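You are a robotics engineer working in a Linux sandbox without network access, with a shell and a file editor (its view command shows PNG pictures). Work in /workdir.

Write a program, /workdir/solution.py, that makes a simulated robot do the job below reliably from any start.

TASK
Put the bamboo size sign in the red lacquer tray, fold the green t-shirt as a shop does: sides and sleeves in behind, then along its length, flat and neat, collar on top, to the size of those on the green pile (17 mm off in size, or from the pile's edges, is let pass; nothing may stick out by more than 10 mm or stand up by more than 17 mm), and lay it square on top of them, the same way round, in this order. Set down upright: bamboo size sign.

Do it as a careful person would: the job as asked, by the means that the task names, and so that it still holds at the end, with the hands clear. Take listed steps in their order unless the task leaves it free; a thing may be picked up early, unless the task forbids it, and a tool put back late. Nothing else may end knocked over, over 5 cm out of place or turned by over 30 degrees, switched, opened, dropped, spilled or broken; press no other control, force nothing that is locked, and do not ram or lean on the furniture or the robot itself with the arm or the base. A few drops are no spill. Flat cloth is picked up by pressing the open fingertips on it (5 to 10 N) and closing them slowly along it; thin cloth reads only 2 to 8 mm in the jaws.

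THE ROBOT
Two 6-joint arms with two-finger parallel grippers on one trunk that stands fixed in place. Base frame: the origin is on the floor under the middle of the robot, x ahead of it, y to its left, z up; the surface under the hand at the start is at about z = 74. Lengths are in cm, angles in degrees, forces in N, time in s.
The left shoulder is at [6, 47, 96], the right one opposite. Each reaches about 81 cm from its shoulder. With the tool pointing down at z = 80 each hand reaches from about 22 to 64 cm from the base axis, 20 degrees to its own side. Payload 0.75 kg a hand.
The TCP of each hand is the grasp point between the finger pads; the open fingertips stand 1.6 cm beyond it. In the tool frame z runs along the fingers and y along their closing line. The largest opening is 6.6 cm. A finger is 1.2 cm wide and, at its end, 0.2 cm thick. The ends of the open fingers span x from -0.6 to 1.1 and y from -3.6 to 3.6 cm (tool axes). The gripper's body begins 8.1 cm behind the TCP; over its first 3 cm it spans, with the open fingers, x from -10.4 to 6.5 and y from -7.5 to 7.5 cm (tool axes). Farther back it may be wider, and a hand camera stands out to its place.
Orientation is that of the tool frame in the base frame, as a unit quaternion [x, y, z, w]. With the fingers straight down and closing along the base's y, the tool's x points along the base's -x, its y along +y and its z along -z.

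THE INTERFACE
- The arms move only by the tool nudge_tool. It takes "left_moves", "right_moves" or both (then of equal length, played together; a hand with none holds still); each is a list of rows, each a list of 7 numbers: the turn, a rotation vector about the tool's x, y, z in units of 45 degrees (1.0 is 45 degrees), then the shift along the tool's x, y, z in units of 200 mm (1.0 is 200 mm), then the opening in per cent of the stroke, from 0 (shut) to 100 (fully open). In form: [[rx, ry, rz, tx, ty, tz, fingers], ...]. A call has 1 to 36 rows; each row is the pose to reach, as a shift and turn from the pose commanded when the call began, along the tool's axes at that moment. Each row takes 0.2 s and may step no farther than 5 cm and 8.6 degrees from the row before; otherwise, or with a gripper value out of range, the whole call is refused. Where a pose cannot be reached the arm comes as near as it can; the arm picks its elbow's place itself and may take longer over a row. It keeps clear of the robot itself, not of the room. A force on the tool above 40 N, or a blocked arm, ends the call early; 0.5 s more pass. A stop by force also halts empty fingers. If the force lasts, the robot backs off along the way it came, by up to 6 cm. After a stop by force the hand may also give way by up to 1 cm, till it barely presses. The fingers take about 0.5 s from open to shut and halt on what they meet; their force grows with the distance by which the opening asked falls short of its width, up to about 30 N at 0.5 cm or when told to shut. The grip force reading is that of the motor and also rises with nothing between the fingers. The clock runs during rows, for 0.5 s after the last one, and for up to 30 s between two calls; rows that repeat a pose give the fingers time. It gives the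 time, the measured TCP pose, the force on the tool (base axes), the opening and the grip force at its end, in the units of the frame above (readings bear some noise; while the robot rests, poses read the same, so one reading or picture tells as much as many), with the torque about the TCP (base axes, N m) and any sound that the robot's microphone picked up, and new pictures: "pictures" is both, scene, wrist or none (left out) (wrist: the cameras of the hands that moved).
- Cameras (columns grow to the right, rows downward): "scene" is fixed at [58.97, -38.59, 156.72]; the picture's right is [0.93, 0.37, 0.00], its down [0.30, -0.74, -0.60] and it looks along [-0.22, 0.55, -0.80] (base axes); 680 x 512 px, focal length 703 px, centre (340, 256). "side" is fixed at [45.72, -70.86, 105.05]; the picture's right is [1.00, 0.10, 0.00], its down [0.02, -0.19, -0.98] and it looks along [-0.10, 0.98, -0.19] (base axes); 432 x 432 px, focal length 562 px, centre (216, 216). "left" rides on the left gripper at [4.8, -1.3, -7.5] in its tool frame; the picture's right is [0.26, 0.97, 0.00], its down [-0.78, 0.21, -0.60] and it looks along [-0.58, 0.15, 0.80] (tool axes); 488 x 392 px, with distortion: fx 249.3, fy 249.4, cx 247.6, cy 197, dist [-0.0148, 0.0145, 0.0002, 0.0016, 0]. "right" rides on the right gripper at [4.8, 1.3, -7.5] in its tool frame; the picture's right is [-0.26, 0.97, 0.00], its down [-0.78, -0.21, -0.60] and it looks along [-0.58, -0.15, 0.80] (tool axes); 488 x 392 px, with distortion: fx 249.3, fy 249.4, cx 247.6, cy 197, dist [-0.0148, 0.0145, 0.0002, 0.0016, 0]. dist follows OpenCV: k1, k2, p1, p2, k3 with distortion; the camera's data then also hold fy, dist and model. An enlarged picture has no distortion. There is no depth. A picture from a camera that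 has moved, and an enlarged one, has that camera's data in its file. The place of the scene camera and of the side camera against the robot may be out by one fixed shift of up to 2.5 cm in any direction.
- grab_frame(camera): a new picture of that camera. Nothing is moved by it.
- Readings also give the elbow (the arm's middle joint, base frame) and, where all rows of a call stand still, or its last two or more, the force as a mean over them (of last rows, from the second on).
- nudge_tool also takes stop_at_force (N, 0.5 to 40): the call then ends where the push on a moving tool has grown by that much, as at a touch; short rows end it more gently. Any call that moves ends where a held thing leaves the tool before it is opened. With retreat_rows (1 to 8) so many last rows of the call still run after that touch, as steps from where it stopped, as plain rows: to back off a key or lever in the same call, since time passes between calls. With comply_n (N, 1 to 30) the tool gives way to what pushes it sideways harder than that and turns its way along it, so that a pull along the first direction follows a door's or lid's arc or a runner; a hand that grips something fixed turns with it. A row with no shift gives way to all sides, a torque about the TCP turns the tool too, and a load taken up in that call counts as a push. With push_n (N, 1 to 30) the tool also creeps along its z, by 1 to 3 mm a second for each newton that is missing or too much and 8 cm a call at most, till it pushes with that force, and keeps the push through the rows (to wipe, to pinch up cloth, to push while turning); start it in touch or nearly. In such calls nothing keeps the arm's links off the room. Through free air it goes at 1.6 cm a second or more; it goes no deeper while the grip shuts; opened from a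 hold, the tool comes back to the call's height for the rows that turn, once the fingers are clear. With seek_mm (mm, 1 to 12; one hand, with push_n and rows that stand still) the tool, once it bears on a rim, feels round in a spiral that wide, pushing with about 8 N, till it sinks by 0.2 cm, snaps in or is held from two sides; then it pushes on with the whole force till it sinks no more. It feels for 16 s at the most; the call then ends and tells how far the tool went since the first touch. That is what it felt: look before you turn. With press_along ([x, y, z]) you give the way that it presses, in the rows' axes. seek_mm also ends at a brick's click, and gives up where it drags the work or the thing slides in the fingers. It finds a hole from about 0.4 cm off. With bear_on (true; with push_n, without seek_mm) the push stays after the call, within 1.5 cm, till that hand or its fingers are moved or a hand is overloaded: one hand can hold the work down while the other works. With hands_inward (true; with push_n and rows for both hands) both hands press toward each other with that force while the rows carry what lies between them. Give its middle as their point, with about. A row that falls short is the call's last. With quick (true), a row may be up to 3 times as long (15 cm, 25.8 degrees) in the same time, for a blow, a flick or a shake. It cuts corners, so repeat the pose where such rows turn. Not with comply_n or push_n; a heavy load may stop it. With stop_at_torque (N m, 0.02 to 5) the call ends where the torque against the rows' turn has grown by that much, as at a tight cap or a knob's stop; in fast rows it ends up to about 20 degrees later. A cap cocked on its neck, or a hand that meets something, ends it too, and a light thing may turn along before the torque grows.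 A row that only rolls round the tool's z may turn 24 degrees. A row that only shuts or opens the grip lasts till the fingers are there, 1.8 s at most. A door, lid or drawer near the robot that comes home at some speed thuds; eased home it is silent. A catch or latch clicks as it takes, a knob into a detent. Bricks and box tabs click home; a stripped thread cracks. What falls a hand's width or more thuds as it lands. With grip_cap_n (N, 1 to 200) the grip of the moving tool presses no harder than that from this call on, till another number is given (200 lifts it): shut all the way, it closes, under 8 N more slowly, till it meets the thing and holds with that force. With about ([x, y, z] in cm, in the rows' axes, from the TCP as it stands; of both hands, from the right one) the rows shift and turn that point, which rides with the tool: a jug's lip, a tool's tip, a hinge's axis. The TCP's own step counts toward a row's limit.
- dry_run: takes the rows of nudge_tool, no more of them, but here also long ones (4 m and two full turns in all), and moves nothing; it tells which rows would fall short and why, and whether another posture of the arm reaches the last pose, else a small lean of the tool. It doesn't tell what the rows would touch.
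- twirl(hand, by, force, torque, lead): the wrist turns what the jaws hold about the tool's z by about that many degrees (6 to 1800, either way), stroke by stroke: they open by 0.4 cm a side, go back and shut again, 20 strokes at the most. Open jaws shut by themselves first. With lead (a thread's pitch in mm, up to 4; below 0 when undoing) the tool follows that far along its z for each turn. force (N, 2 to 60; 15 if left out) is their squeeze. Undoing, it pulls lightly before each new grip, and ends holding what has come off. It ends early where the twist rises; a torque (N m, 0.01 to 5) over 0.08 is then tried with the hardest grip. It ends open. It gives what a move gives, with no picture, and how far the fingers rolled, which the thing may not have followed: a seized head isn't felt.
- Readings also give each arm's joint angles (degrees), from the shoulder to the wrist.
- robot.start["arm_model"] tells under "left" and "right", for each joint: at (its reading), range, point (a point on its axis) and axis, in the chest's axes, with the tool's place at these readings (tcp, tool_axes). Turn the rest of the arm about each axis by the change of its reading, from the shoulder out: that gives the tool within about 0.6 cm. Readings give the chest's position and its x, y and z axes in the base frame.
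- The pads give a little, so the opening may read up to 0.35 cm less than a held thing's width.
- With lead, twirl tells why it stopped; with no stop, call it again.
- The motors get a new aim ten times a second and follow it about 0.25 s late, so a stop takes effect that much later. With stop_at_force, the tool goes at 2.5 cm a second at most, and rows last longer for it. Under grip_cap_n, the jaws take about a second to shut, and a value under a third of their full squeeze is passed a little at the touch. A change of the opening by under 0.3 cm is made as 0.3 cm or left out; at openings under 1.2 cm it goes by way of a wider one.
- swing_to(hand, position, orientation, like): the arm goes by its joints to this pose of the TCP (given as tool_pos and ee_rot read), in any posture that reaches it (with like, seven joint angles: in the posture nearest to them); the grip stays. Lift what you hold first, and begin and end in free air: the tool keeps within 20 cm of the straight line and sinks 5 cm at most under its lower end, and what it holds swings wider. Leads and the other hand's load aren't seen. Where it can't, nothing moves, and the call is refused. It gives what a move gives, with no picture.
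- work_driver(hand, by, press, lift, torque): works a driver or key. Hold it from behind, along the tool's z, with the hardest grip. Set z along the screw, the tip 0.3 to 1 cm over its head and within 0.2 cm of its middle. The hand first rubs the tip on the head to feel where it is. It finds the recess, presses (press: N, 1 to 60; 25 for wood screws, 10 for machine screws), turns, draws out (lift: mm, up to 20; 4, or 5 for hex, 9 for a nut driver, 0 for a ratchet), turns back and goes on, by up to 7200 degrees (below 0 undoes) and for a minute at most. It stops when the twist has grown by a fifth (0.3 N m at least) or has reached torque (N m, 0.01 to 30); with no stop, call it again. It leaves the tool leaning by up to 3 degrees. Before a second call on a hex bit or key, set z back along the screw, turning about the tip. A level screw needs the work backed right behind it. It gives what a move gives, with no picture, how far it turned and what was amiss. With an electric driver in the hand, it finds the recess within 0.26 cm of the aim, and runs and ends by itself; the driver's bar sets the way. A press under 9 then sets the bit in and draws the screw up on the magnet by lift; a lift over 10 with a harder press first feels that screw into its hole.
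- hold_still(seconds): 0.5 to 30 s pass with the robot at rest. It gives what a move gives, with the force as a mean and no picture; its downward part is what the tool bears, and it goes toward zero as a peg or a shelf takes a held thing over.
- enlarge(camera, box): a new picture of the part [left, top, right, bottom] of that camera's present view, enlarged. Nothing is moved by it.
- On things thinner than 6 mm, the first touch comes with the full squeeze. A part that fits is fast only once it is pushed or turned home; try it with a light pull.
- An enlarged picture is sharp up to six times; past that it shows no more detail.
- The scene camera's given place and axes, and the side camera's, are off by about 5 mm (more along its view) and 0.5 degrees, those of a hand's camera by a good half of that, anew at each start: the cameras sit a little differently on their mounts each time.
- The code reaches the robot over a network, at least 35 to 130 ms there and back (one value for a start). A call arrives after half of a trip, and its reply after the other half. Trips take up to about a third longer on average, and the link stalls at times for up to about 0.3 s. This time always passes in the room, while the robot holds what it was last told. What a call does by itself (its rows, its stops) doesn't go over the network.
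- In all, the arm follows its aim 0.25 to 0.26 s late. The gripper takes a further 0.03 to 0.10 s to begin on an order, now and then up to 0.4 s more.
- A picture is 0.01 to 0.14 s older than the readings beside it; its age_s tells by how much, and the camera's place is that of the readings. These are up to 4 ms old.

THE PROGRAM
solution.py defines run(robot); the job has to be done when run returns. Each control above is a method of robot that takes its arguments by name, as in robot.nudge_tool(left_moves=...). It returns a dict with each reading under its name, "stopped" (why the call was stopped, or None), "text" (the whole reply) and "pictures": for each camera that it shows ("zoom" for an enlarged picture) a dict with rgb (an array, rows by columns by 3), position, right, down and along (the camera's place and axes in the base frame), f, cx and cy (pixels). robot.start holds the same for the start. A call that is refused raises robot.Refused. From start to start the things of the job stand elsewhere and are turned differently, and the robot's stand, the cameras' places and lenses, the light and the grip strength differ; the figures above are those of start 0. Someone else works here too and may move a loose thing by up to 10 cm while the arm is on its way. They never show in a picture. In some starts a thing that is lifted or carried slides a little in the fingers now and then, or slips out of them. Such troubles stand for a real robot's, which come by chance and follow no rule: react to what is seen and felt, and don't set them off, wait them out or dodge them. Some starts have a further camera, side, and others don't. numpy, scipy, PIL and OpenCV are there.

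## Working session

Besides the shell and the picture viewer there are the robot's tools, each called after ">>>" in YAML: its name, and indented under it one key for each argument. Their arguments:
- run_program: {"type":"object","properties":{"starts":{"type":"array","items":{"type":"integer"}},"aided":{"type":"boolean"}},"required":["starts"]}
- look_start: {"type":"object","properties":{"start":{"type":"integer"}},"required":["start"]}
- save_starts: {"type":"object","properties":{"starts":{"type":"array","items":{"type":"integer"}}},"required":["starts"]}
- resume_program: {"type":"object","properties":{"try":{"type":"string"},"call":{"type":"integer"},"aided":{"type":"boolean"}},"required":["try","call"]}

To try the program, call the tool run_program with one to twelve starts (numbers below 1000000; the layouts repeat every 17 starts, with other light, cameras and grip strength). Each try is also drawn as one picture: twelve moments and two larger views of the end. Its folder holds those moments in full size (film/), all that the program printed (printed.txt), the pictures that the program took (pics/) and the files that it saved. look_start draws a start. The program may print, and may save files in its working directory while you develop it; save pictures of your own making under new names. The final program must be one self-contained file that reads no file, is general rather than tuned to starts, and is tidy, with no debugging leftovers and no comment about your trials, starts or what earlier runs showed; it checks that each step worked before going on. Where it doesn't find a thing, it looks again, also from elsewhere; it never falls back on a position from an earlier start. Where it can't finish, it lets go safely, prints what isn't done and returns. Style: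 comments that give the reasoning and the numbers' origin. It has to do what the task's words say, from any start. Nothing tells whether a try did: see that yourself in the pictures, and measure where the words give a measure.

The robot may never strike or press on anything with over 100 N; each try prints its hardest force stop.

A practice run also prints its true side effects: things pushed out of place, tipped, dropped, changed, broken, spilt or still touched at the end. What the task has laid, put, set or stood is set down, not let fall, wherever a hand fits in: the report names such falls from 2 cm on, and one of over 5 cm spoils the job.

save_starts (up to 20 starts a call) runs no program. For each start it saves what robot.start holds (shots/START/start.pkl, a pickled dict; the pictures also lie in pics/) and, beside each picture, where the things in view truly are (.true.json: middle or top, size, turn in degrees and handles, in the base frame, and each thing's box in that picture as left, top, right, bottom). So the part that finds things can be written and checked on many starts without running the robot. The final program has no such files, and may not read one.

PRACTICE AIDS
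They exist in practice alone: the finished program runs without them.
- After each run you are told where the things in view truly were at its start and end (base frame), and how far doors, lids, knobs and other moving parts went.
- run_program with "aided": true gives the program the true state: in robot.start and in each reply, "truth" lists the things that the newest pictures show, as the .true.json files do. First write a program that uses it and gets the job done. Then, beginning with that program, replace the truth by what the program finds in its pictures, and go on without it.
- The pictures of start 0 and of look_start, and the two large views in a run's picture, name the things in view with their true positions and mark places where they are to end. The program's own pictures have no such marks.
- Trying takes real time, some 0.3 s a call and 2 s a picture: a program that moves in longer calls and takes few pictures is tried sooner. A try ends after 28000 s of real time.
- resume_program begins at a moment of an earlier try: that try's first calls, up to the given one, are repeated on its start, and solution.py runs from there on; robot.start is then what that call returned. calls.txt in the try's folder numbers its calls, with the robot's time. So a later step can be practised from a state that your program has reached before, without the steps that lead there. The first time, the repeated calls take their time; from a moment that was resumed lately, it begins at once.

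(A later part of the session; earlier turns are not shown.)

View /workdir/v/a.jpg

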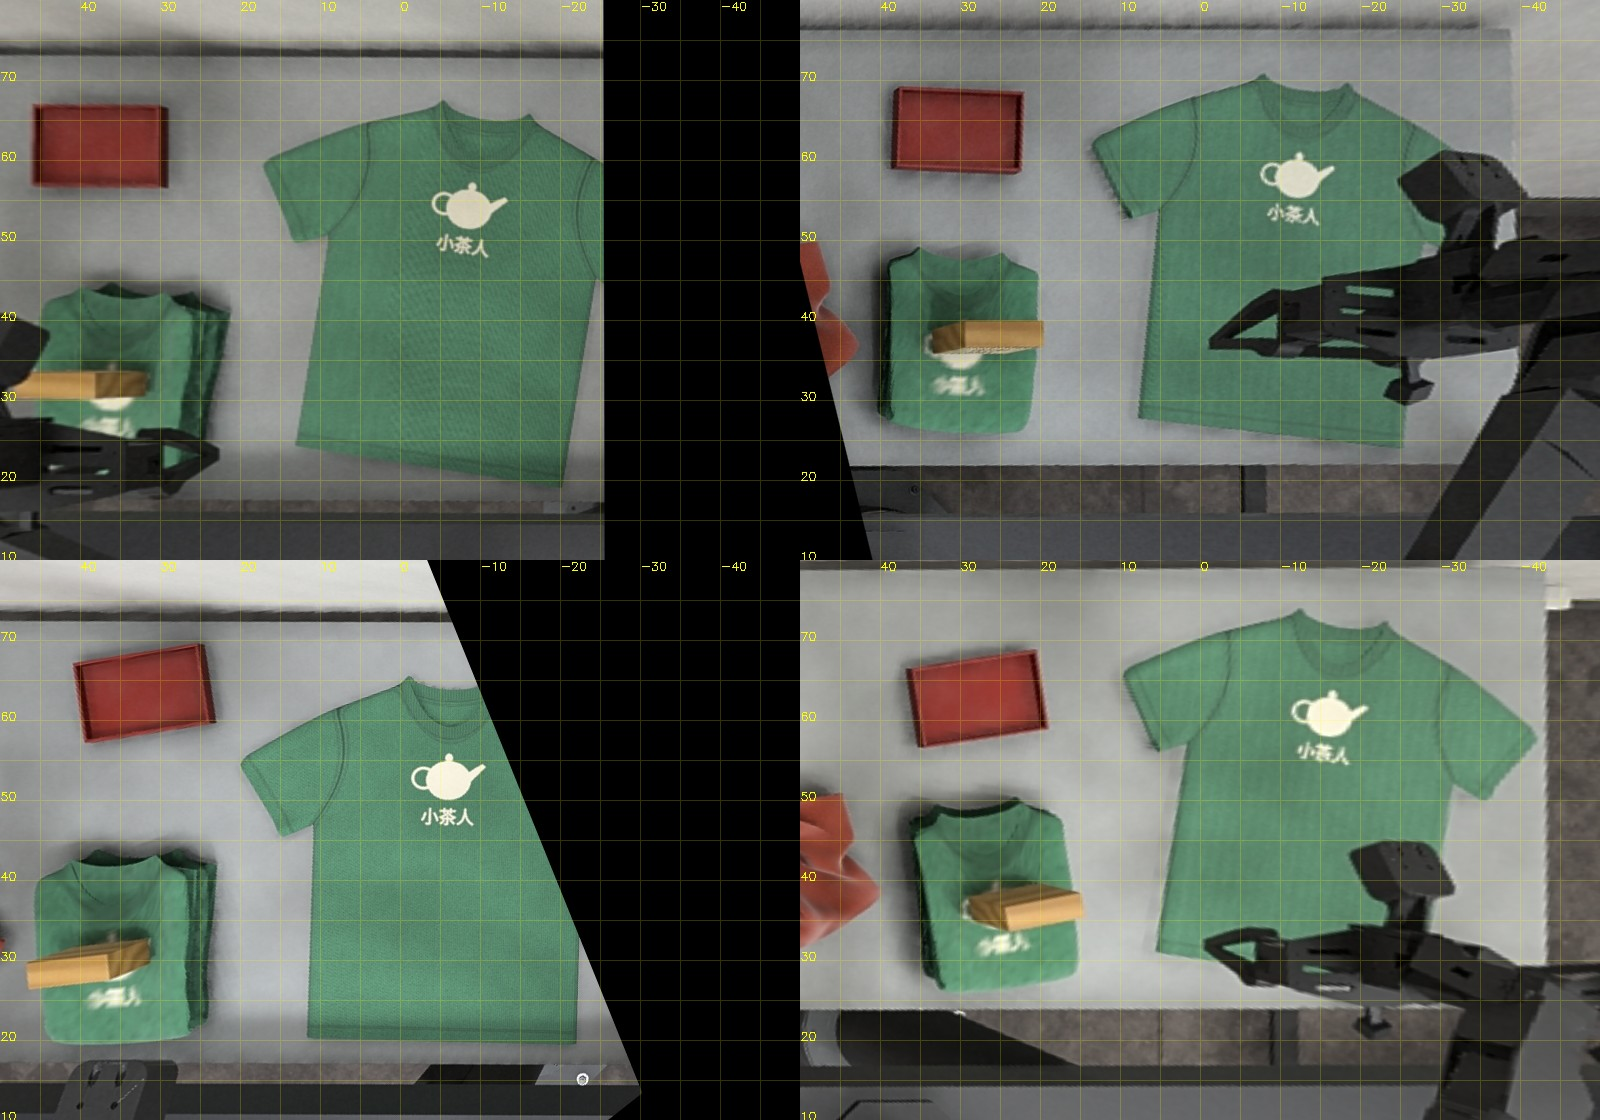

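View /workdir/v/b.jpg

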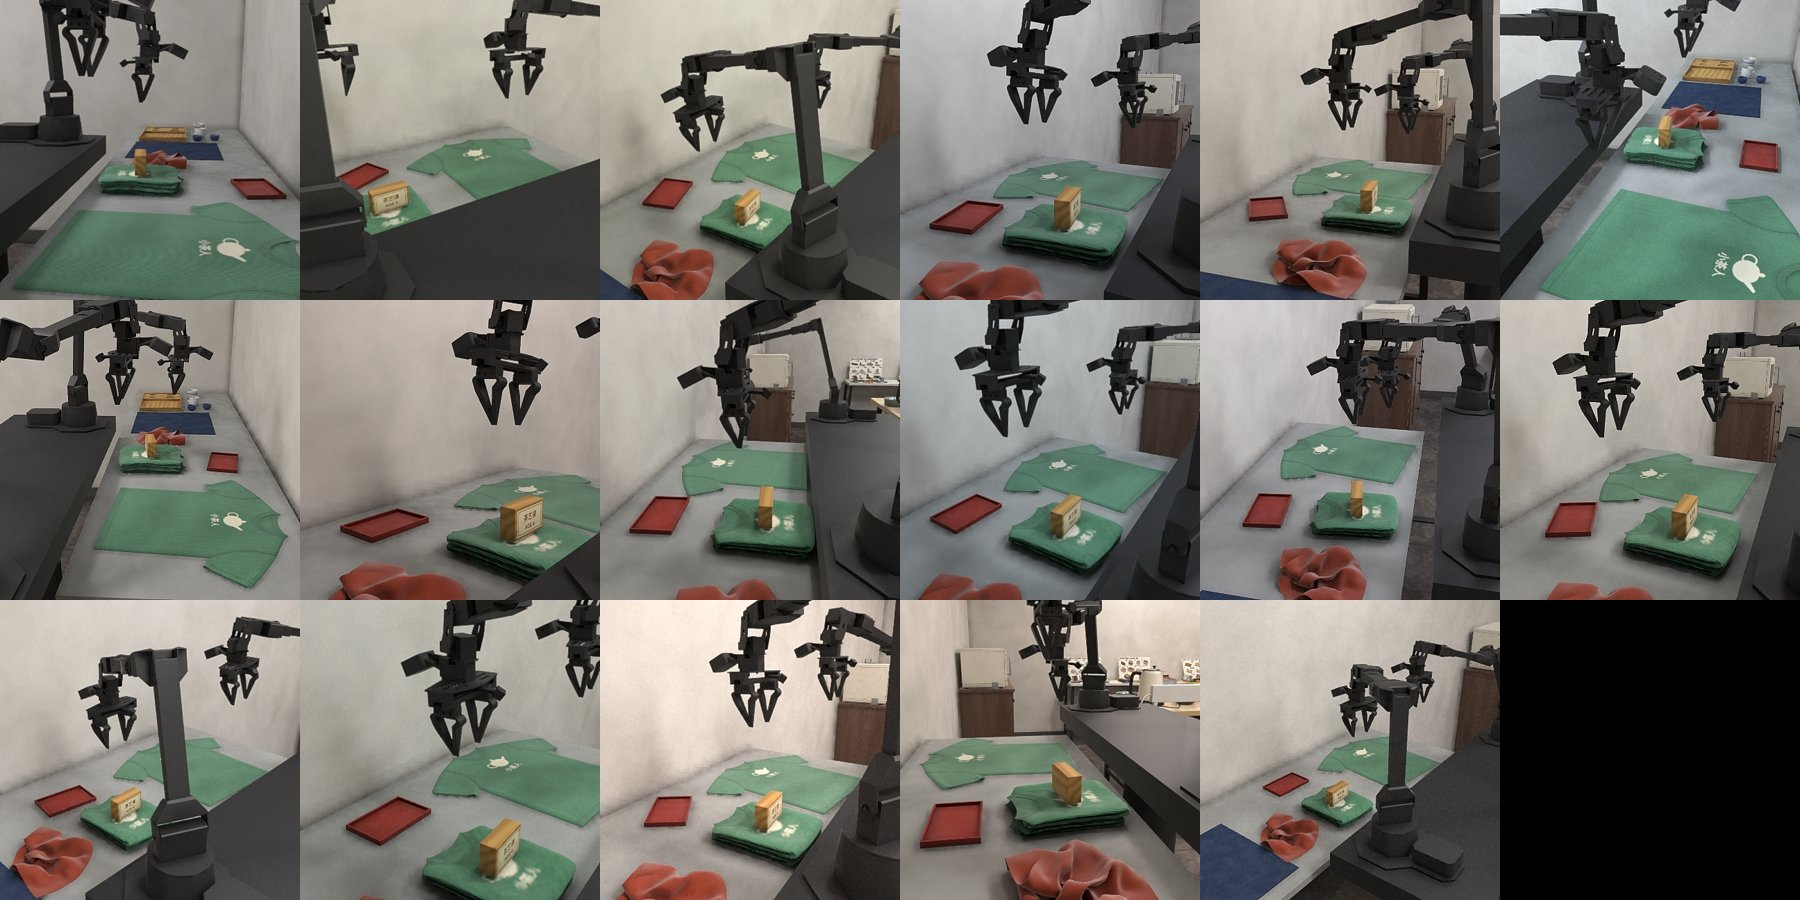

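```bash
cd /workdir; cat > lib0.py <<'EOF'
import numpy as np, pickle, os, time
from scipy.spatial.transform import Rotation as Rot, Slerp
HANDS=('left','right')
SH={'left':np.array([6.,47,96]),'right':np.array([6.,-47,96])}
DOWN=np.diag([-1.,1,-1])
def Rz(a): return Rot.from_euler('z',a,degrees=True).as_matrix()
def ori(yaw=0,tilt=0,az=None):
    """fingers lean by tilt toward azimuth az; closing line is at yaw+90"""
    if az is None: az=yaw
    ax=Rz(az)@np.array([0,-1.,0])
    return Rot.from_rotvec(ax*np.radians(tilt)).as_matrix()@Rz(yaw)@DOWN
def azim(h,p): return np.degrees(np.arctan2(p[1]-SH[h][1],p[0]-SH[h][0]))
class Bot:
    def __init__(s,robot):
        s.r=robot; s.last=robot.start; s.log=[('start',robot.start,None)]
        s.cmd={h:s.meas(h) for h in HANDS}
        s.open={h:(100. if s.last[h+'_width']>6 else 0 if s.last[h+'_gripper_force']>8 else s.last[h+'_width']/6.6*100) for h in HANDS}
        s.t0=time.time()
    def meas(s,h): return np.array(s.last[h+'_tool_pos'],float),Rot.from_quat(s.last[h+'_ee_rot']).as_matrix()
    def save(s):
        pickle.dump(s.log,open('log.pkl','wb'))
    def note(s,tag,rep,hands=()):
        s.log.append((tag,rep,dict(s.cmd)))
        if 'left_tool_pos' in rep or 'right_tool_pos' in rep: s.last={**s.last,**rep}
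        o=f"[{len(s.log)-1}] {tag} t={rep.get('time')} stop={rep.get('stopped')}"
        for h in hands:
            p,R=s.meas(h)
            o+=f"\n    {h[0]} p={p.round(2)} d={(p-s.cmd[h][0]).round(2)} dr={np.degrees(Rot.from_matrix(R@s.cmd[h][1].T).as_rotvec()).round(1)} F={s.last[h+'_force']} w={s.last[h+'_width']} g={s.last[h+'_gripper_force']}"
        print(o)
    def pic(s,*cams,tag=''):
        out={}
        for c in cams:
            rep=s.r.grab_frame(camera=c); s.log.append(('pic '+tag,rep,dict(s.cmd))); out.update(rep['pictures']); s.truth=rep.get('truth')
        return out
    def rows(s,paths,tag='',**kw):
        n=len(next(iter(paths.values())))
        for i in range(0,n,36):
            a={}
            for h,P in paths.items():
                p0,R0=s.cmd[h]
                a[h+'_moves']=[[*map(float,Rot.from_matrix(R0.T@R).as_rotvec()/np.radians(45)),*map(float,R0.T@(p-p0)/20),float(np.clip(o,0,100))] for p,R,o in P[i:i+36]]
            rep=s.r.nudge_tool(**a,**kw)
            for h,P in paths.items():
                p,R,o=P[i:i+36][-1]; s.cmd[h]=(p,R); s.open[h]=o
            s.note(tag,rep,list(paths))
            if rep['stopped'] or 'push_n' in kw:
                print('   TEXT',[l for l in rep['text'].split('\n') if not l.startswith(('left_','right_','chest','time'))])
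                for h in paths: s.cmd[h]=s.meas(h)
            if rep['stopped']: break
        return rep
    def go(s,tag='',speed=15,turn=35,hold=0,n=None,left=None,right=None,**kw):
        W={h:(w if isinstance(w,list) else [w]) for h,w in (('left',left),('right',right)) if w is not None}
        cur={h:(*s.cmd[h],s.open[h]) for h in W}; paths={h:[] for h in W}
        for k in range(len(next(iter(W.values())))):
            nxt={}
            m=1
            for h in W:
                w=tuple(W[h][k])+(None,)*3
                nxt[h]=tuple(c if v is None else (np.array(v,float)) for v,c in zip(w,cur[h]))
                m=max(m,np.linalg.norm(nxt[h][0]-cur[h][0])/(speed*.2),np.degrees(Rot.from_matrix(cur[h][1].T@nxt[h][1]).magnitude())/(turn*.2))
            m=int(np.ceil(max(m,n or 1)))
            for h in W:
                rv=Rot.from_matrix(cur[h][1].T@nxt[h][1]).as_rotvec()
                for t in np.arange(1,m+1)/m:
                    paths[h].append((cur[h][0]+t*(nxt[h][0]-cur[h][0]),cur[h][1]@Rot.from_rotvec(rv*t).as_matrix(),cur[h][2]+t*(nxt[h][2]-cur[h][2])))
            cur=nxt
        for h in W: paths[h]+=[paths[h][-1]]*hold
        return s.rows(paths,tag,**kw)
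def run(robot):
    b=Bot(robot)
    try: job(b)
    finally: b.save()
EOF
cat > e1.py <<'EOF'
def job(b):
    print(os.getcwd())
    r=b.r
    for c,box in (('scene',[260,105,440,250]),('side',[130,200,280,300]),('scene',[380,280,510,400])):
        b.note('zoom',r.enlarge(camera=c,box=box))
    d=r.dry_run(right_moves=[[0,0,0,-1,0,0,100],[0,0,0,-3,0,0,100]]); print(d['text'])
    # pinch on the right fold line near the hem, closing across y
    R=ori(0)
    b.go('above',right=([30,-15.7,80],R,60),left=([35,45,100],R,100),hold=2)
    print(b.last['text'])
    b.pic('right','side')
    for z in (77,76.3,75.8,75.3,74.8):
        b.go('down',right=([30,-15.7,z],R,60),hold=2,speed=5)
    b.pic('right','side')
    b.go('close',right=(None,None,0),n=10,hold=2)
    b.pic('right','side','scene')
    b.go('lift',right=([30,-15.7,80],),hold=2,speed=8)
    b.pic('right','side','scene')
    b.go('lift',right=([30,-12,88],),hold=2,speed=8)
    b.pic('right','side','scene')
    b.go('lay',right=[([30,-9,83],),([30,-15.7,77],)],hold=2,speed=8)
    b.pic('right','side','scene')
    b.go('open',right=(None,None,50),n=4,hold=2)
    b.go('up',right=([30,-15.7,90],),hold=2,speed=10)
    b.pic('right','side','scene')
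    print(b.truth)
    b.go('above',right=[([42,-15.7,82],R,40),([42,-15.7,76.5],R,40)],hold=2)
    b.go('push',right=(None,None,40),n=5,push_n=6)
    print(b.last['text'])
    b.go('push close',right=(None,None,0),n=8,push_n=6)
    b.go('none',right=(None,),n=2)
    b.go('lift',right=([42,-12,95],),hold=2,speed=8)
    b.pic('right','side','scene')
EOF
cat lib0.py e1.py > solution.py
```

```text
(no output)
```

>>> run_program:
  starts: [0]
  aided: true

```text
start 0: the program ran to its end; ended at 40 s after 43 calls; force stops 0; side effects: none; picture: runs/002_start0/film.png
truly, at the start (base frame, cm): bamboo size sign middle [33.2, 31.3, 80.9], turned -83.0 degrees; red lacquer tray top [64.4, 30.9, 74.5], turned -81.0 degrees; green t-shirt middle [44.7, -6.5, 74.2], its own corners (two of the hem, then the upper outer ends) [[21.9, 10.6, 74.2], [21.2, -22.7, 74.2], [55.7, -32.0, 74.3], [56.7, 18.5, 74.3]], the middle of its top edge [65.0, -6.9, 74.2], 100% lying open; folded green t-shirt middle [33.5, 31.7, 77.1], turned -87.0 degrees; folded green t-shirt middle [34.7, 31.1, 75.0], turned -90.0 degrees; tea towel middle [37.4, 58.1, 75.4], its own corners [[40.0, 56.5, 74.1], [45.5, 52.7, 74.1], [32.6, 50.9, 74.1], [26.9, 67.8, 74.7]], 37% lying open; lacquer tray middle [64.4, 30.9, 74.6], turned -81.0 degrees
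truly, at the end (base frame, cm): bamboo size sign middle [33.2, 31.3, 80.9], turned -83.0 degrees; red lacquer tray top [64.4, 30.9, 74.5], turned -81.0 degrees; green t-shirt middle [41.9, -7.2, 74.6], its own corners (two of the hem, then the upper outer ends) [[19.1, 4.9, 74.2], [22.4, -11.7, 74.3], [46.7, -30.0, 74.1], [53.6, 16.3, 74.3]], the middle of its top edge [61.9, -9.1, 74.2], 83% lying open; folded green t-shirt middle [33.5, 31.7, 77.1], turned -87.0 degrees; tea towel middle [37.4, 58.1, 75.4], its own corners [[40.0, 56.5, 74.1], [45.5, 52.7, 74.1], [32.6, 50.9, 74.1], [26.9, 67.8, 74.7]], 37% lying open; folded green t-shirt middle [34.7, 31.1, 75.0], turned -90.0 degrees; lacquer tray middle [64.4, 30.9, 74.6], turned -81.0 degrees
3.5, 31.7, 77.1], 'size': [18.9, 22.9, 2.1], 'yaw': -87.0, 'tilt': 0, 'foot_top_z': [76.1, 78.2]}, {'name': 'tea towel', 'centre': [37.4, 58.1, 75.4], 'corners': [[39.9, 66.6, 74.9], [26.9, 67.8, 74.7], [33.8, 47.5, 74.9], [45.7, 52.7, 75.5]], 'top_z': 78.1, 'own_corners': [[40.0, 56.5, 74.1], [45.5, 52.7, 74.1], [32.6, 50.9, 74.1], [26.9, 67.8, 74.7]], 'lies_open': 0.37}, {'name': 'folded green t-shirt', 'centre': [34.7, 31.1, 75.0], 'size': [18.9, 22.9, 2.1], 'yaw': -90.0, 'tilt': 0, 'foot_top_z': [73.8, 76.2]}, {'name': 'lacquer tray', 'centre': [64.4, 30.9, 74.6], 'size': [15.6, 10.0, 1.3], 'yaw': -81.0, 'tilt': 0, 'foot_top_z': [74.0, 75.3]}]
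[35] above t=30.8 stop=None
    r p=[ 41.65 -15.51  76.69] d=[-0.35  0.19  0.19] dr=[ 0.3  0.3 -0.2] F=[-4.7, -4.9, 2.1] w=2.67 g=0.0
[36] push t=32.4 stop=None
    r p=[ 41.94 -15.29  75.84] d=[-0.06  0.41 -0.66] dr=[ 0.7 -0.2 -0.2] F=[-6.1, -5.4, 9.4] w=2.67 g=0.1
   TEXT ["right joints allow a turn about the tool's z of: [130.0, -210.0]"]
time: 32.4
left_tool_pos: [35.04, 44.75, 99.78]
left_ee_rot: [-0.002, 1.0, -0.003, -0.001]
left_force: [1.8, -0.1, -0.9]
left_mean force: [1.73, -0.41, -0.16]
left_torque: [0.01, 0.01, 0.05]
left_width: 6.61
left_gripper_force: 0.0
left_joint angles: [4.1, -11.3, 0.0, 114.5, 0.5, 77.0, 4.2]
left_elbow: [5.9, 47.01, 126.6]
right_tool_pos: [41.94, -15.29, 75.84]
right_ee_rot: [0.002, 1.0, 0.006, 0.002]
right_force: [-6.1, -5.4, 9.4]
right_mean force: [-6.07, -4.64, 5.37]
right_torque: [-0.14, 0.15, -0.01]
right_width: 2.67
right_gripper_force: 0.1
right_joint angles: [41.3, 41.4, 0.0, 87.3, 0.6, 50.7, 41.0]
right_elbow: [24.3, -31.0, 114.61]
right joints allow a turn about the tool's z of: [130.0, -210.0]
chest position: [-0.01, -0.0, 95.99]
chest axes: [[1.0, 0.0, 0.0002], [0.0, 1.0, 0.0], [-0.0002, 0.0, 1.0]]
[37] push close t=35.4 stop=stopped in row 7 (right hand): the held thing left the tool; the commanded pose is now the measured one
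    r p=[ 42.14 -15.08  75.85] d=[0.2  0.21 0.01] dr=[ 0.3 -0.   0.2] F=[1.6, 1.9, 2.7] w=0.38 g=0.0
   TEXT ["right joints allow a turn about the tool's z of: [130.0, -210.0]", 'stopped in row 7 (right hand): the held thing left the tool; the commanded pose is now the measured one']
[38] none t=36.6 stop=None
    r p=[ 42.11 -15.08  75.87] d=[-0.03  0.    0.02] dr=[0.  0.1 0. ] F=[1.2, 1.9, 1.6] w=0.0 g=23.1
[39] lift t=40.2 stop=None
    r p=[ 41.88 -12.45  93.78] d=[-0.12 -0.45 -1.22] dr=[-1.   1.3 -0.1] F=[-0.7, -0.8, -3.9] w=0.0 g=23.1
```

```bash
cd /workdir; ls -R runs/002_start0 | head -80; cut -c1-220 runs/002_start0/printed.txt | head -70; cat runs/002_start0/calls.txt | cut -c1-150 | head
```

```text
runs/002_start0:
calls.txt
film
film.png
log.pkl
pics
printed.txt
solution.py

runs/002_start0/film:
00_0s.png
01_6s.png
02_15s.png
03_16s.png
04_18s.png
05_20s.png
06_20s.png
07_24s.png
08_28s.png
09_35s.png
10_40s.png
11_40s.png

runs/002_start0/pics:
000_left.json
000_left.png
000_right.json
000_right.png
000_scene.json
000_scene.png
000_side.json
000_side.png
001_zoom.json
001_zoom.png
002_zoom.json
002_zoom.png
003_zoom.json
003_zoom.png
006_right.json
006_right.png
007_side.json
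007_side.png
014_right.json
014_right.png
015_side.json
015_side.png
018_right.json
018_right.png
019_side.json
019_side.png
020_scene.json
020_scene.png
022_right.json
022_right.png
023_side.json
023_side.png
024_scene.json
024_scene.png
026_right.json
026_right.png
027_side.json
027_side.png
028_scene.json
028_scene.png
030_right.json
030_right.png
031_side.json
031_side.png
032_scene.json
032_scene.png
035_right.json
035_right.png
036_side.json
036_side.png
037_scene.json
037_scene.png
044_right.json
044_right.png
045_side.json
045_side.png
/workdir/runs/002_start0
[1] zoom t=None stop=None
[2] zoom t=None stop=None
[3] zoom t=None stop=None
right hand would fall short: row 1, 2 (row 1: the arm is stretched; short by 11.7 cm and 0.0 degrees; no clear posture reaches the last pose from here)
[4] above t=3.9 stop=None
    l p=[35.13 44.7  99.74] d=[ 0.13 -0.3  -0.26] dr=[-0.3  0.3  0.2] F=[3.7, -1.1, 0.7] w=6.61 g=0.0
    r p=[ 30.08 -15.06  80.8 ] d=[0.08 0.64 0.8 ] dr=[ 0.9 -0.5  0.3] F=[0.9, 1.6, 2.7] w=3.89 g=0.0
time: 3.9
left_tool_pos: [35.13, 44.7, 99.74]
left_ee_rot: [-0.002, 1.0, -0.003, -0.003]
left_force: [3.7, -1.1, 0.7]
left_mean force: [5.0, -0.9, 0.23]
left_torque: [0.04, 0.07, 0.05]
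left_width: 6.61
left_gripper_force: 0.0
left_joint angles: [4.3, -11.0, 0.0, 114.3, 0.4, 77.1, 4.3]
left_elbow: [6.11, 46.99, 126.61]
right_tool_pos: [30.08, -15.06, 80.8]
right_ee_rot: [-0.003, 1.0, 0.008, 0.004]
right_force: [0.9, 1.6, 2.7]
right_mean force: [0.38, 1.74, 1.83]
right_torque: [-0.09, 0.01, -0.05]
right_width: 3.89
right_gripper_force: 0.0
right_joint angles: [52.9, 23.8, 0.0, 108.7, 0.3, 46.5, 52.4]
right_elbow: [16.61, -33.01, 121.01]
left joints allow a turn about the tool's z of: [180.0, -170.0]
right joints allow a turn about the tool's z of: [120.0, -220.0]
chest position: [-0.0, -0.0, 95.99]
chest axes: [[1.0, 0.0, 0.0], [0.0, 1.0, 0.0], [0.0, 0.0, 1.0]]
[7] down t=5.6 stop=None
    r p=[ 30.12 -15.04  77.64] d=[0.12 0.66 0.64] dr=[ 0.9 -0.5  0.3] F=[0.4, 1.2, 2.4] w=3.89 g=0.1
[8] down t=6.8 stop=None
    r p=[ 30.1  -15.05  77.  ] d=[0.1  0.65 0.7 ] dr=[ 1.  -0.5  0.3] F=[1.1, 1.7, 2.6] w=3.89 g=0.1
[9] down t=8.0 stop=None
    r p=[ 30.09 -15.11  76.53] d=[0.09 0.59 0.73] dr=[ 0.9 -0.5  0.3] F=[-0.5, 1.3, 2.8] w=3.89 g=0.1
[10] down t=9.2 stop=None
    r p=[ 30.08 -15.14  75.98] d=[0.08 0.56 0.68] dr=[ 1.  -0.5  0.3] F=[-0.1, 1.9, 3.0] w=3.89 g=0.0
[11] down t=10.4 stop=None
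    r p=[ 30.08 -15.1   75.84] d=[0.08 0.6  1.04] dr=[ 1.  -0.6  0.3] F=[-2.3, -1.2, 12.1] w=3.92 g=0.2
[14] close t=15.3 stop=None
    r p=[ 30.23 -15.08  75.84] d=[0.23 0.62 1.04] dr=[ 1.3 -0.6  0.2] F=[-2.1, -1.8, 10.6] w=0.32 g=29.8
[18] lift t=17.6 stop=None
    r p=[ 29.7  -15.72  79.41] d=[-0.3  -0.02 -0.59] dr=[-0.3  0.7  0.2] F=[0.9, 1.9, -3.4] w=0.32 g=29.6
[22] lift t=20.1 stop=None
    r p=[ 29.99 -12.58  87.1 ] d=[-0.01 -0.58 -0.9 ] dr=[-0.8  1.   0. ] F=[0.4, -1.4, -5.1] w=0.32 g=29.7
[26] lay t=23.3 stop=None
    r p=[ 30.2  -15.19  77.45] d=[0.2  0.51 0.45] dr=[ 0.9 -0.3  0.3] F=[0.3, 2.0, 2.6] w=0.32 g=29.8
[30] open t=25.8 stop=None
    r p=[ 30.14 -15.4   77.29] d=[0.14 0.3  0.29] dr=[ 0.6 -0.3  0.2] F=[-0.8, -0.3, 1.2] w=3.28 g=0.0
[31] up t=28.2 stop=None
    r p=[ 29.7  -15.96  89.26] d=[-0.3  -0.26 -0.74] dr=[-0.7  0.7  0.2] F=[0.4, 0.1, -4.2] w=3.28 g=0.0
[{'name': 'bamboo size sign', 'centre': [33.2, 31.3, 80.9], 'size': [9.0, 3.0, 5.5], 'yaw': -83.0, 'tilt': 0, 'foot_top_z': [78.1, 83.7]}, {'name': 'red lacquer tray', 'top': [64.4, 30.9, 74.5], 'size': [14.4, 8.8], 'yaw
[35] above t=30.8 stop=None
    r p=[ 41.65 -15.51  76.69] d=[-0.35  0.19  0.19] dr=[ 0.3  0.3 -0.2] F=[-4.7, -4.9, 2.1] w=2.67 g=0.0
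[36] push t=32.4 stop=None
    r p=[ 41.94 -15.29  75.84] d=[-0.06  0.41 -0.66] dr=[ 0.7 -0.2 -0.2] F=[-6.1, -5.4, 9.4] w=2.67 g=0.1
   TEXT ["right joints allow a turn about the tool's z of: [130.0, -210.0]"]
time: 32.4
left_tool_pos: [35.04, 44.75, 99.78]
left_ee_rot: [-0.002, 1.0, -0.003, -0.001]
left_force: [1.8, -0.1, -0.9]
left_mean force: [1.73, -0.41, -0.16]
left_torque: [0.01, 0.01, 0.05]
left_width: 6.61
left_gripper_force: 0.0
left_joint angles: [4.1, -11.3, 0.0, 114.5, 0.5, 77.0, 4.2]
left_elbow: [5.9, 47.01, 126.6]
right_tool_pos: [41.94, -15.29, 75.84]
1 0.1 s enlarge
2 0.2 s enlarge
3 0.2 s enlarge
4 0.3 s dry_run
5 3.9 s nudge_tool
6 3.9 s grab_frame
7 4.0 s grab_frame
8 5.6 s nudge_tool
9 6.8 s nudge_tool
10 8.0 s nudge_tool
```

View /workdir/runs/002_start0/film.png

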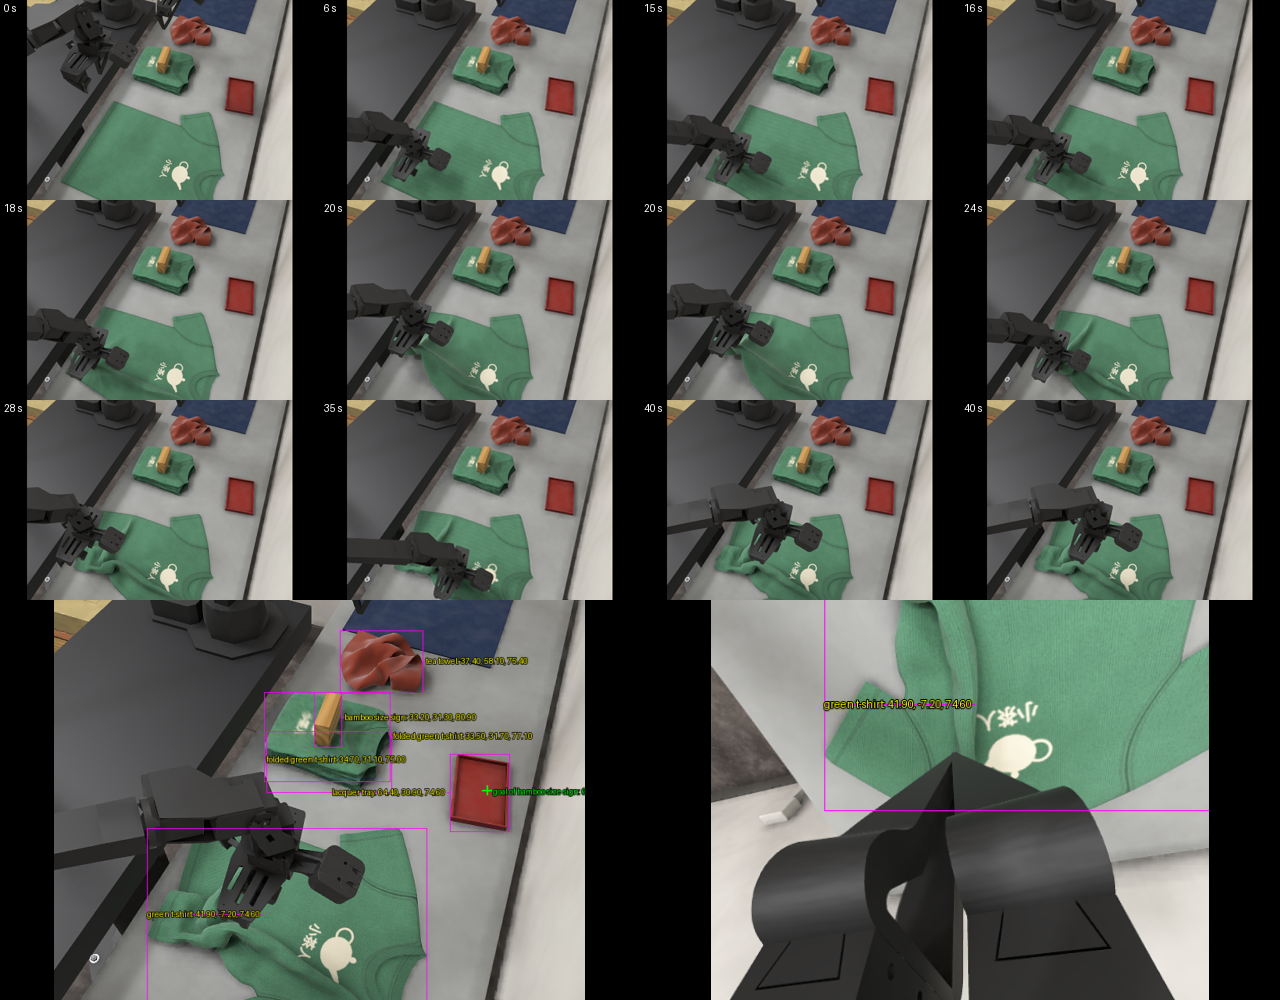

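```bash
cd /workdir; cat > sheet.py <<'EOF'
import sys,glob,os
from PIL import Image,ImageDraw
def sheet(files,out,cols=4,w=450):
    ims=[Image.open(f).convert('RGB') for f in files]
    h=int(w*max(i.height/i.width for i in ims)); h=min(h,w)
    W=Image.new('RGB',(w*cols,h*((len(ims)+cols-1)//cols)))
    for k,(f,i) in enumerate(zip(files,ims)):
        s=min(w/i.width,h/i.height); i=i.resize((int(i.width*s),int(i.height*s)),Image.LANCZOS)
        ImageDraw.Draw(i).text((3,3),os.path.basename(f)[:-4],fill=(255,255,0))
        W.paste(i,((k%cols)*w,(k//cols)*h))
    W.save(out,quality=88)
if __name__=='__main__':
    d=glob.glob('runs/'+sys.argv[1]+'*')[0]; cols=int(sys.argv[2]); w=int(sys.argv[3])
    fs=[]
    for p in sys.argv[4:]: fs+=sorted(glob.glob(f'{d}/pics/*{p}*.png'))
    sheet(fs,'v/a.jpg',cols,w)
EOF
python3 sheet.py 002 4 450 zoom 014 018 022 026 030 035 023 027 036; ls -l --time-style=full-iso runs/002_start0/pics/*.png | awk '{print $7,$9}' | sed -n '1p;5p;10p;20p;$p'
```

```text
00:00:00.000000000 runs/002_start0/pics/000_left.png
00:00:00.000000000 runs/002_start0/pics/001_zoom.png
00:00:00.000000000 runs/002_start0/pics/014_right.png
00:00:00.000000000 runs/002_start0/pics/028_scene.png
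00:00:00.000000000 runs/002_start0/pics/046_scene.png
```

View /workdir/v/a.jpg

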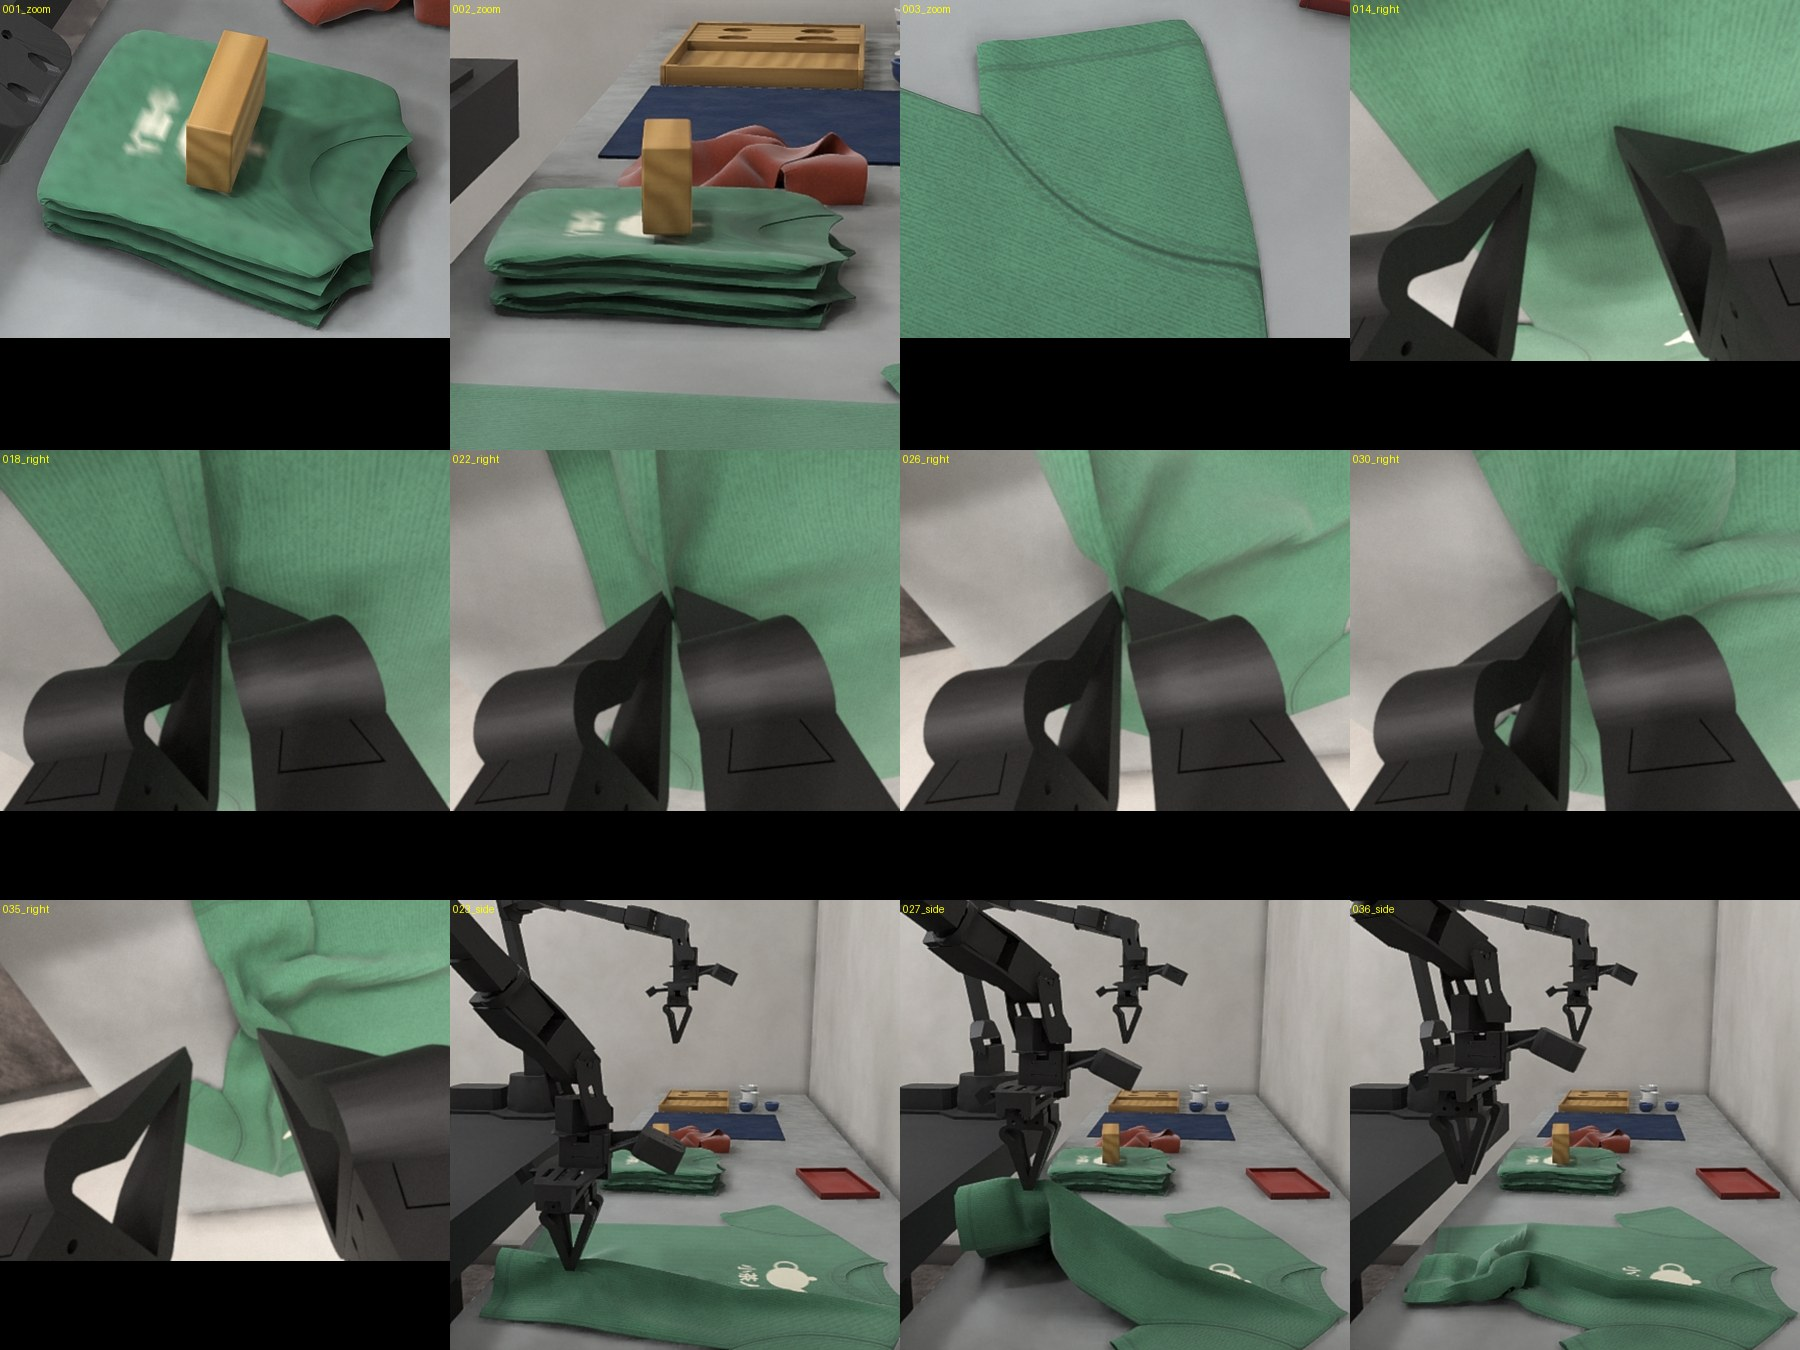

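```bash
cd /workdir; cat >> vis.py <<'EOF'
def ray(cam,u,v):
    x=(u-cam['cx'])/cam['f']; y=(v-cam['cy'])/cam.get('fy',cam['f'])
    return np.asarray(cam['along'])+x*np.asarray(cam['right'])+y*np.asarray(cam['down'])
def hit(cam,u,v,z,ax=2):
    d=ray(cam,u,v); p=np.asarray(cam['position']); return p+d*(z-p[ax])/d[ax]
def start(i): return pickle.load(open(f'shots/{i}/start.pkl','rb'))
EOF
python3 -c "
from vis import *
for i,u,v in ((9,302,57),(3,335,592-512),(4,957-680,565-512),(2,1695-1360,68),(10,1163-680,403),(6,519,1467-1024),(15,358,1037-1024)):
    print(i,hit(start(i)['pictures']['scene'],u,v,83.3).round(1))
print(hit(start(8)['pictures']['scene'],2039-1360,1276-1024,83.3))
c=start(0)['pictures']['side']
print(hit(c,152,200,83.3),hit(c,152,222,17.5,0))
"
cat > lib1.py <<'EOF'
TABLE=74.0
def A(*v): return np.array(v,float)
def unit(v): return v/np.linalg.norm(v)
def dirv(a): return A(np.cos(np.radians(a)),np.sin(np.radians(a)),0)
def ang(v): return np.degrees(np.arctan2(v[1],v[0]))
UP=A(0,0,1)
def slack(h,tip,R):
    w=np.asarray(tip)-21.6*R[:,2]-SH[h]; r=np.hypot(w[0],w[1]); d=np.linalg.norm(w)
    if w[2]>9: return 60.3-d
    return 30.25+np.sqrt(max(900-(w[2]-4.6)**2,0))-r
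def lean(h,tip,yaw,az=None,tmin=0,margin=1.0):
    if az is None: az=azim(h,tip)
    for t in np.arange(tmin,75,1.):
        R=ori(yaw,t,az)
        if slack(h,tip,R)>=margin: return R
    print('UNREACHABLE',h,np.round(tip,1)); return ori(yaw,50,az)
def T(tip,R,o=None): return (np.asarray(tip,float)-1.6*R[:,2],R,o)
def tipof(b,h):
    p,R=b.meas(h); return p+1.6*R[:,2]
def at(p,z): return A(p[0],p[1],z)
def thing(b,name): return [t for t in b.truth if t['name']==name][0]
def shirt(b):
    t=thing(b,'green t-shirt'); print('SHIRT',{k:t[k] for k in ('own_corners','neck','top_z','lies_open')})
    c=np.array(t['own_corners']); hem=(c[0]+c[1])/2; a=unit(at(np.array(t['neck'])-hem,0))
    return at(hem,TABLE),a,np.cross(UP,a),c
def pinch(b,G,o=60,force=8,close=True,z=TABLE):
    b.go('over',speed=22,turn=40,**{h:[T(at(p,z+6),R,o),T(at(p,z+1.2),R,o)] for h,(p,R) in G.items()})
    aim={h:at(p-(tipof(b,h)-p),z-0.7) for h,(p,R) in G.items()}
    for k in range(4):
        b.go('press',speed=5,hold=2,**{h:T(aim[h],G[h][1],o) for h in G})
        F={h:b.last[h+'_mean force'][2] for h in G}
        if min(F.values())>force-1.5: break
        for h in G: aim[h][2]-=np.clip((force+.5-F[h])/10,0,.7)
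    if close:
        b.go('close',n=7,**{h:(None,None,0) for h in G})
        if b.last['stopped']: b.go('close',n=2,**{h:(None,None,0) for h in G})
def follow(b,tag,P,yaw,speed=10,**kw):
    W={}
    for h in P:
        y=yaw[h] if isinstance(yaw[h],list) else [yaw[h]]*len(P[h])
        W[h]=[T(p,lean(h,p,yy)) for p,yy in zip(P[h],y)]
    b.go(tag,speed=speed,**W,**kw)
def release(b,hands=HANDS,o=45,up=7):
    b.go('release',speed=12,n=3,**{h:[(None,None,o),(b.cmd[h][0]+up*UP,None,o)] for h in hands})
def park(b):
    b.go('park',speed=24,turn=42,left=T([38,22,102],ori(-40)),right=T([33,-30,100],ori(30)))
def snap(b,*c):
    b.pic(*(c or ('scene','side'))); return shirt(b)
EOF
cat > e2.py <<'EOF'
def under(b,H,S,out,yl,yr):
    G={'left':(H,lean('left',at(H,73),yl,yl)),'right':(S,lean('right',at(S,73),yr,yr))}
    pinch(b,G)
    up=[(-1,4),(-6,12),(-15,18)]
    follow(b,'lift',{h:[G[h][0]+u*out+z*UP for u,z in up] for h in G},{'left':yl,'right':yr})
    snap(b)
    follow(b,'lay',{h:[G[h][0]+u*out+z*UP for u,z in [(-16,14),(-7,4.5)]] for h in G},{'left':yl,'right':yr})
    snap(b)
    follow(b,'lay',{h:[G[h][0]+u*out+z*UP for u,z in [(-2,2),(3,1)]] for h in G},{'left':yl,'right':yr})
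    release(b); park(b)
    return snap(b)
def expA(b):
    O,a,l,c=shirt(b)
    under(b,O+7*a-9.5*l,O+38*a-9.5*l,-l,-30,ang(a)+10)
def expB(b):
    O,a,l,c=shirt(b)
    C=O+22*a
    L=O+5*a+13*l; Rr=O+37*a-15*l
    G={'left':(L,ori(0)),'right':(Rr,lean('right',at(Rr,73),30,30))}
    pinch(b,G)
    for part in ([0,-15,-30,-45],[-60,-75,-90]):
        follow(b,'rot',{h:[C+A(0,-4,0)*min(1,-t/30)+Rz(t)@(G[h][0]-C)+.8*UP for t in part] for h in G},{'left':[t for t in part],'right':[30+t for t in part]})
        snap(b)
    release(b); park(b)
    O,a,l,c=snap(b)
    under(b,O+5*a-9.5*l,O+38*a-9.5*l,-l,ang(a),ang(a)+180)
def expC(b):
    O,a,l,c=shirt(b)
    L=O+36.5*a+14.5*l; Rr=O+3*a+14.5*l
    G={'left':(L,lean('left',at(L,73),-10,-10)),'right':(Rr,lean('right',at(Rr,73),60,60))}
    pinch(b,G)
    d=np.linalg.norm(L-Rr)/2; M=(L+Rr)/2; t0=ang(a)
    def seg(K,tag):
        follow(b,tag,{'left':[m+d*dirv(t) for m,t in K],'right':[m-d*dirv(t) for m,t in K]},{'left':[-10+(t-t0) for m,t in K],'right':[60+(t-t0)*.5 for m,t in K]},speed=14)
        snap(b)
    seg([(M+5*UP,t0),(A(43,0,100),t0+10),(A(40,-5,117),30),(A(28,-8,117),90)],'lift')
    seg([(A(23,-8,115),90),(A(28,-8,108),90),(A(42,-8,95),90)],'lay')
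    seg([(A(56,-8,81),90)],'lay')
    seg([(A(52,-8,79),90),(A(49,-8,76),90)],'fold')
    release(b); park(b); snap(b,'scene','side','right')
def job(b):
    b.truth=b.r.start['truth']
    k=thing(b,'lacquer tray')['centre'][:2]
    {(62.0,36.7):expA,(64.4,30.9):expB,(58.5,34.1):expC}[tuple(k)](b)
EOF
cat lib0.py lib1.py e2.py > solution.py
```

```text
9 [16.6 61.5 83.3]
3 [16.5 61.8 83.3]
4 [16.9 61.2 83.3]
2 [15.6 62.5 83.3]
10 [18.6 57.2 83.3]
6 [17.6 58.3 83.3]
15 [17.6 61.7 83.3]
[ 17.87028962 -39.97892613  83.3       ]
[17.81052001 58.00313444 83.3       ] [17.5        58.89091026 77.81039543]
```

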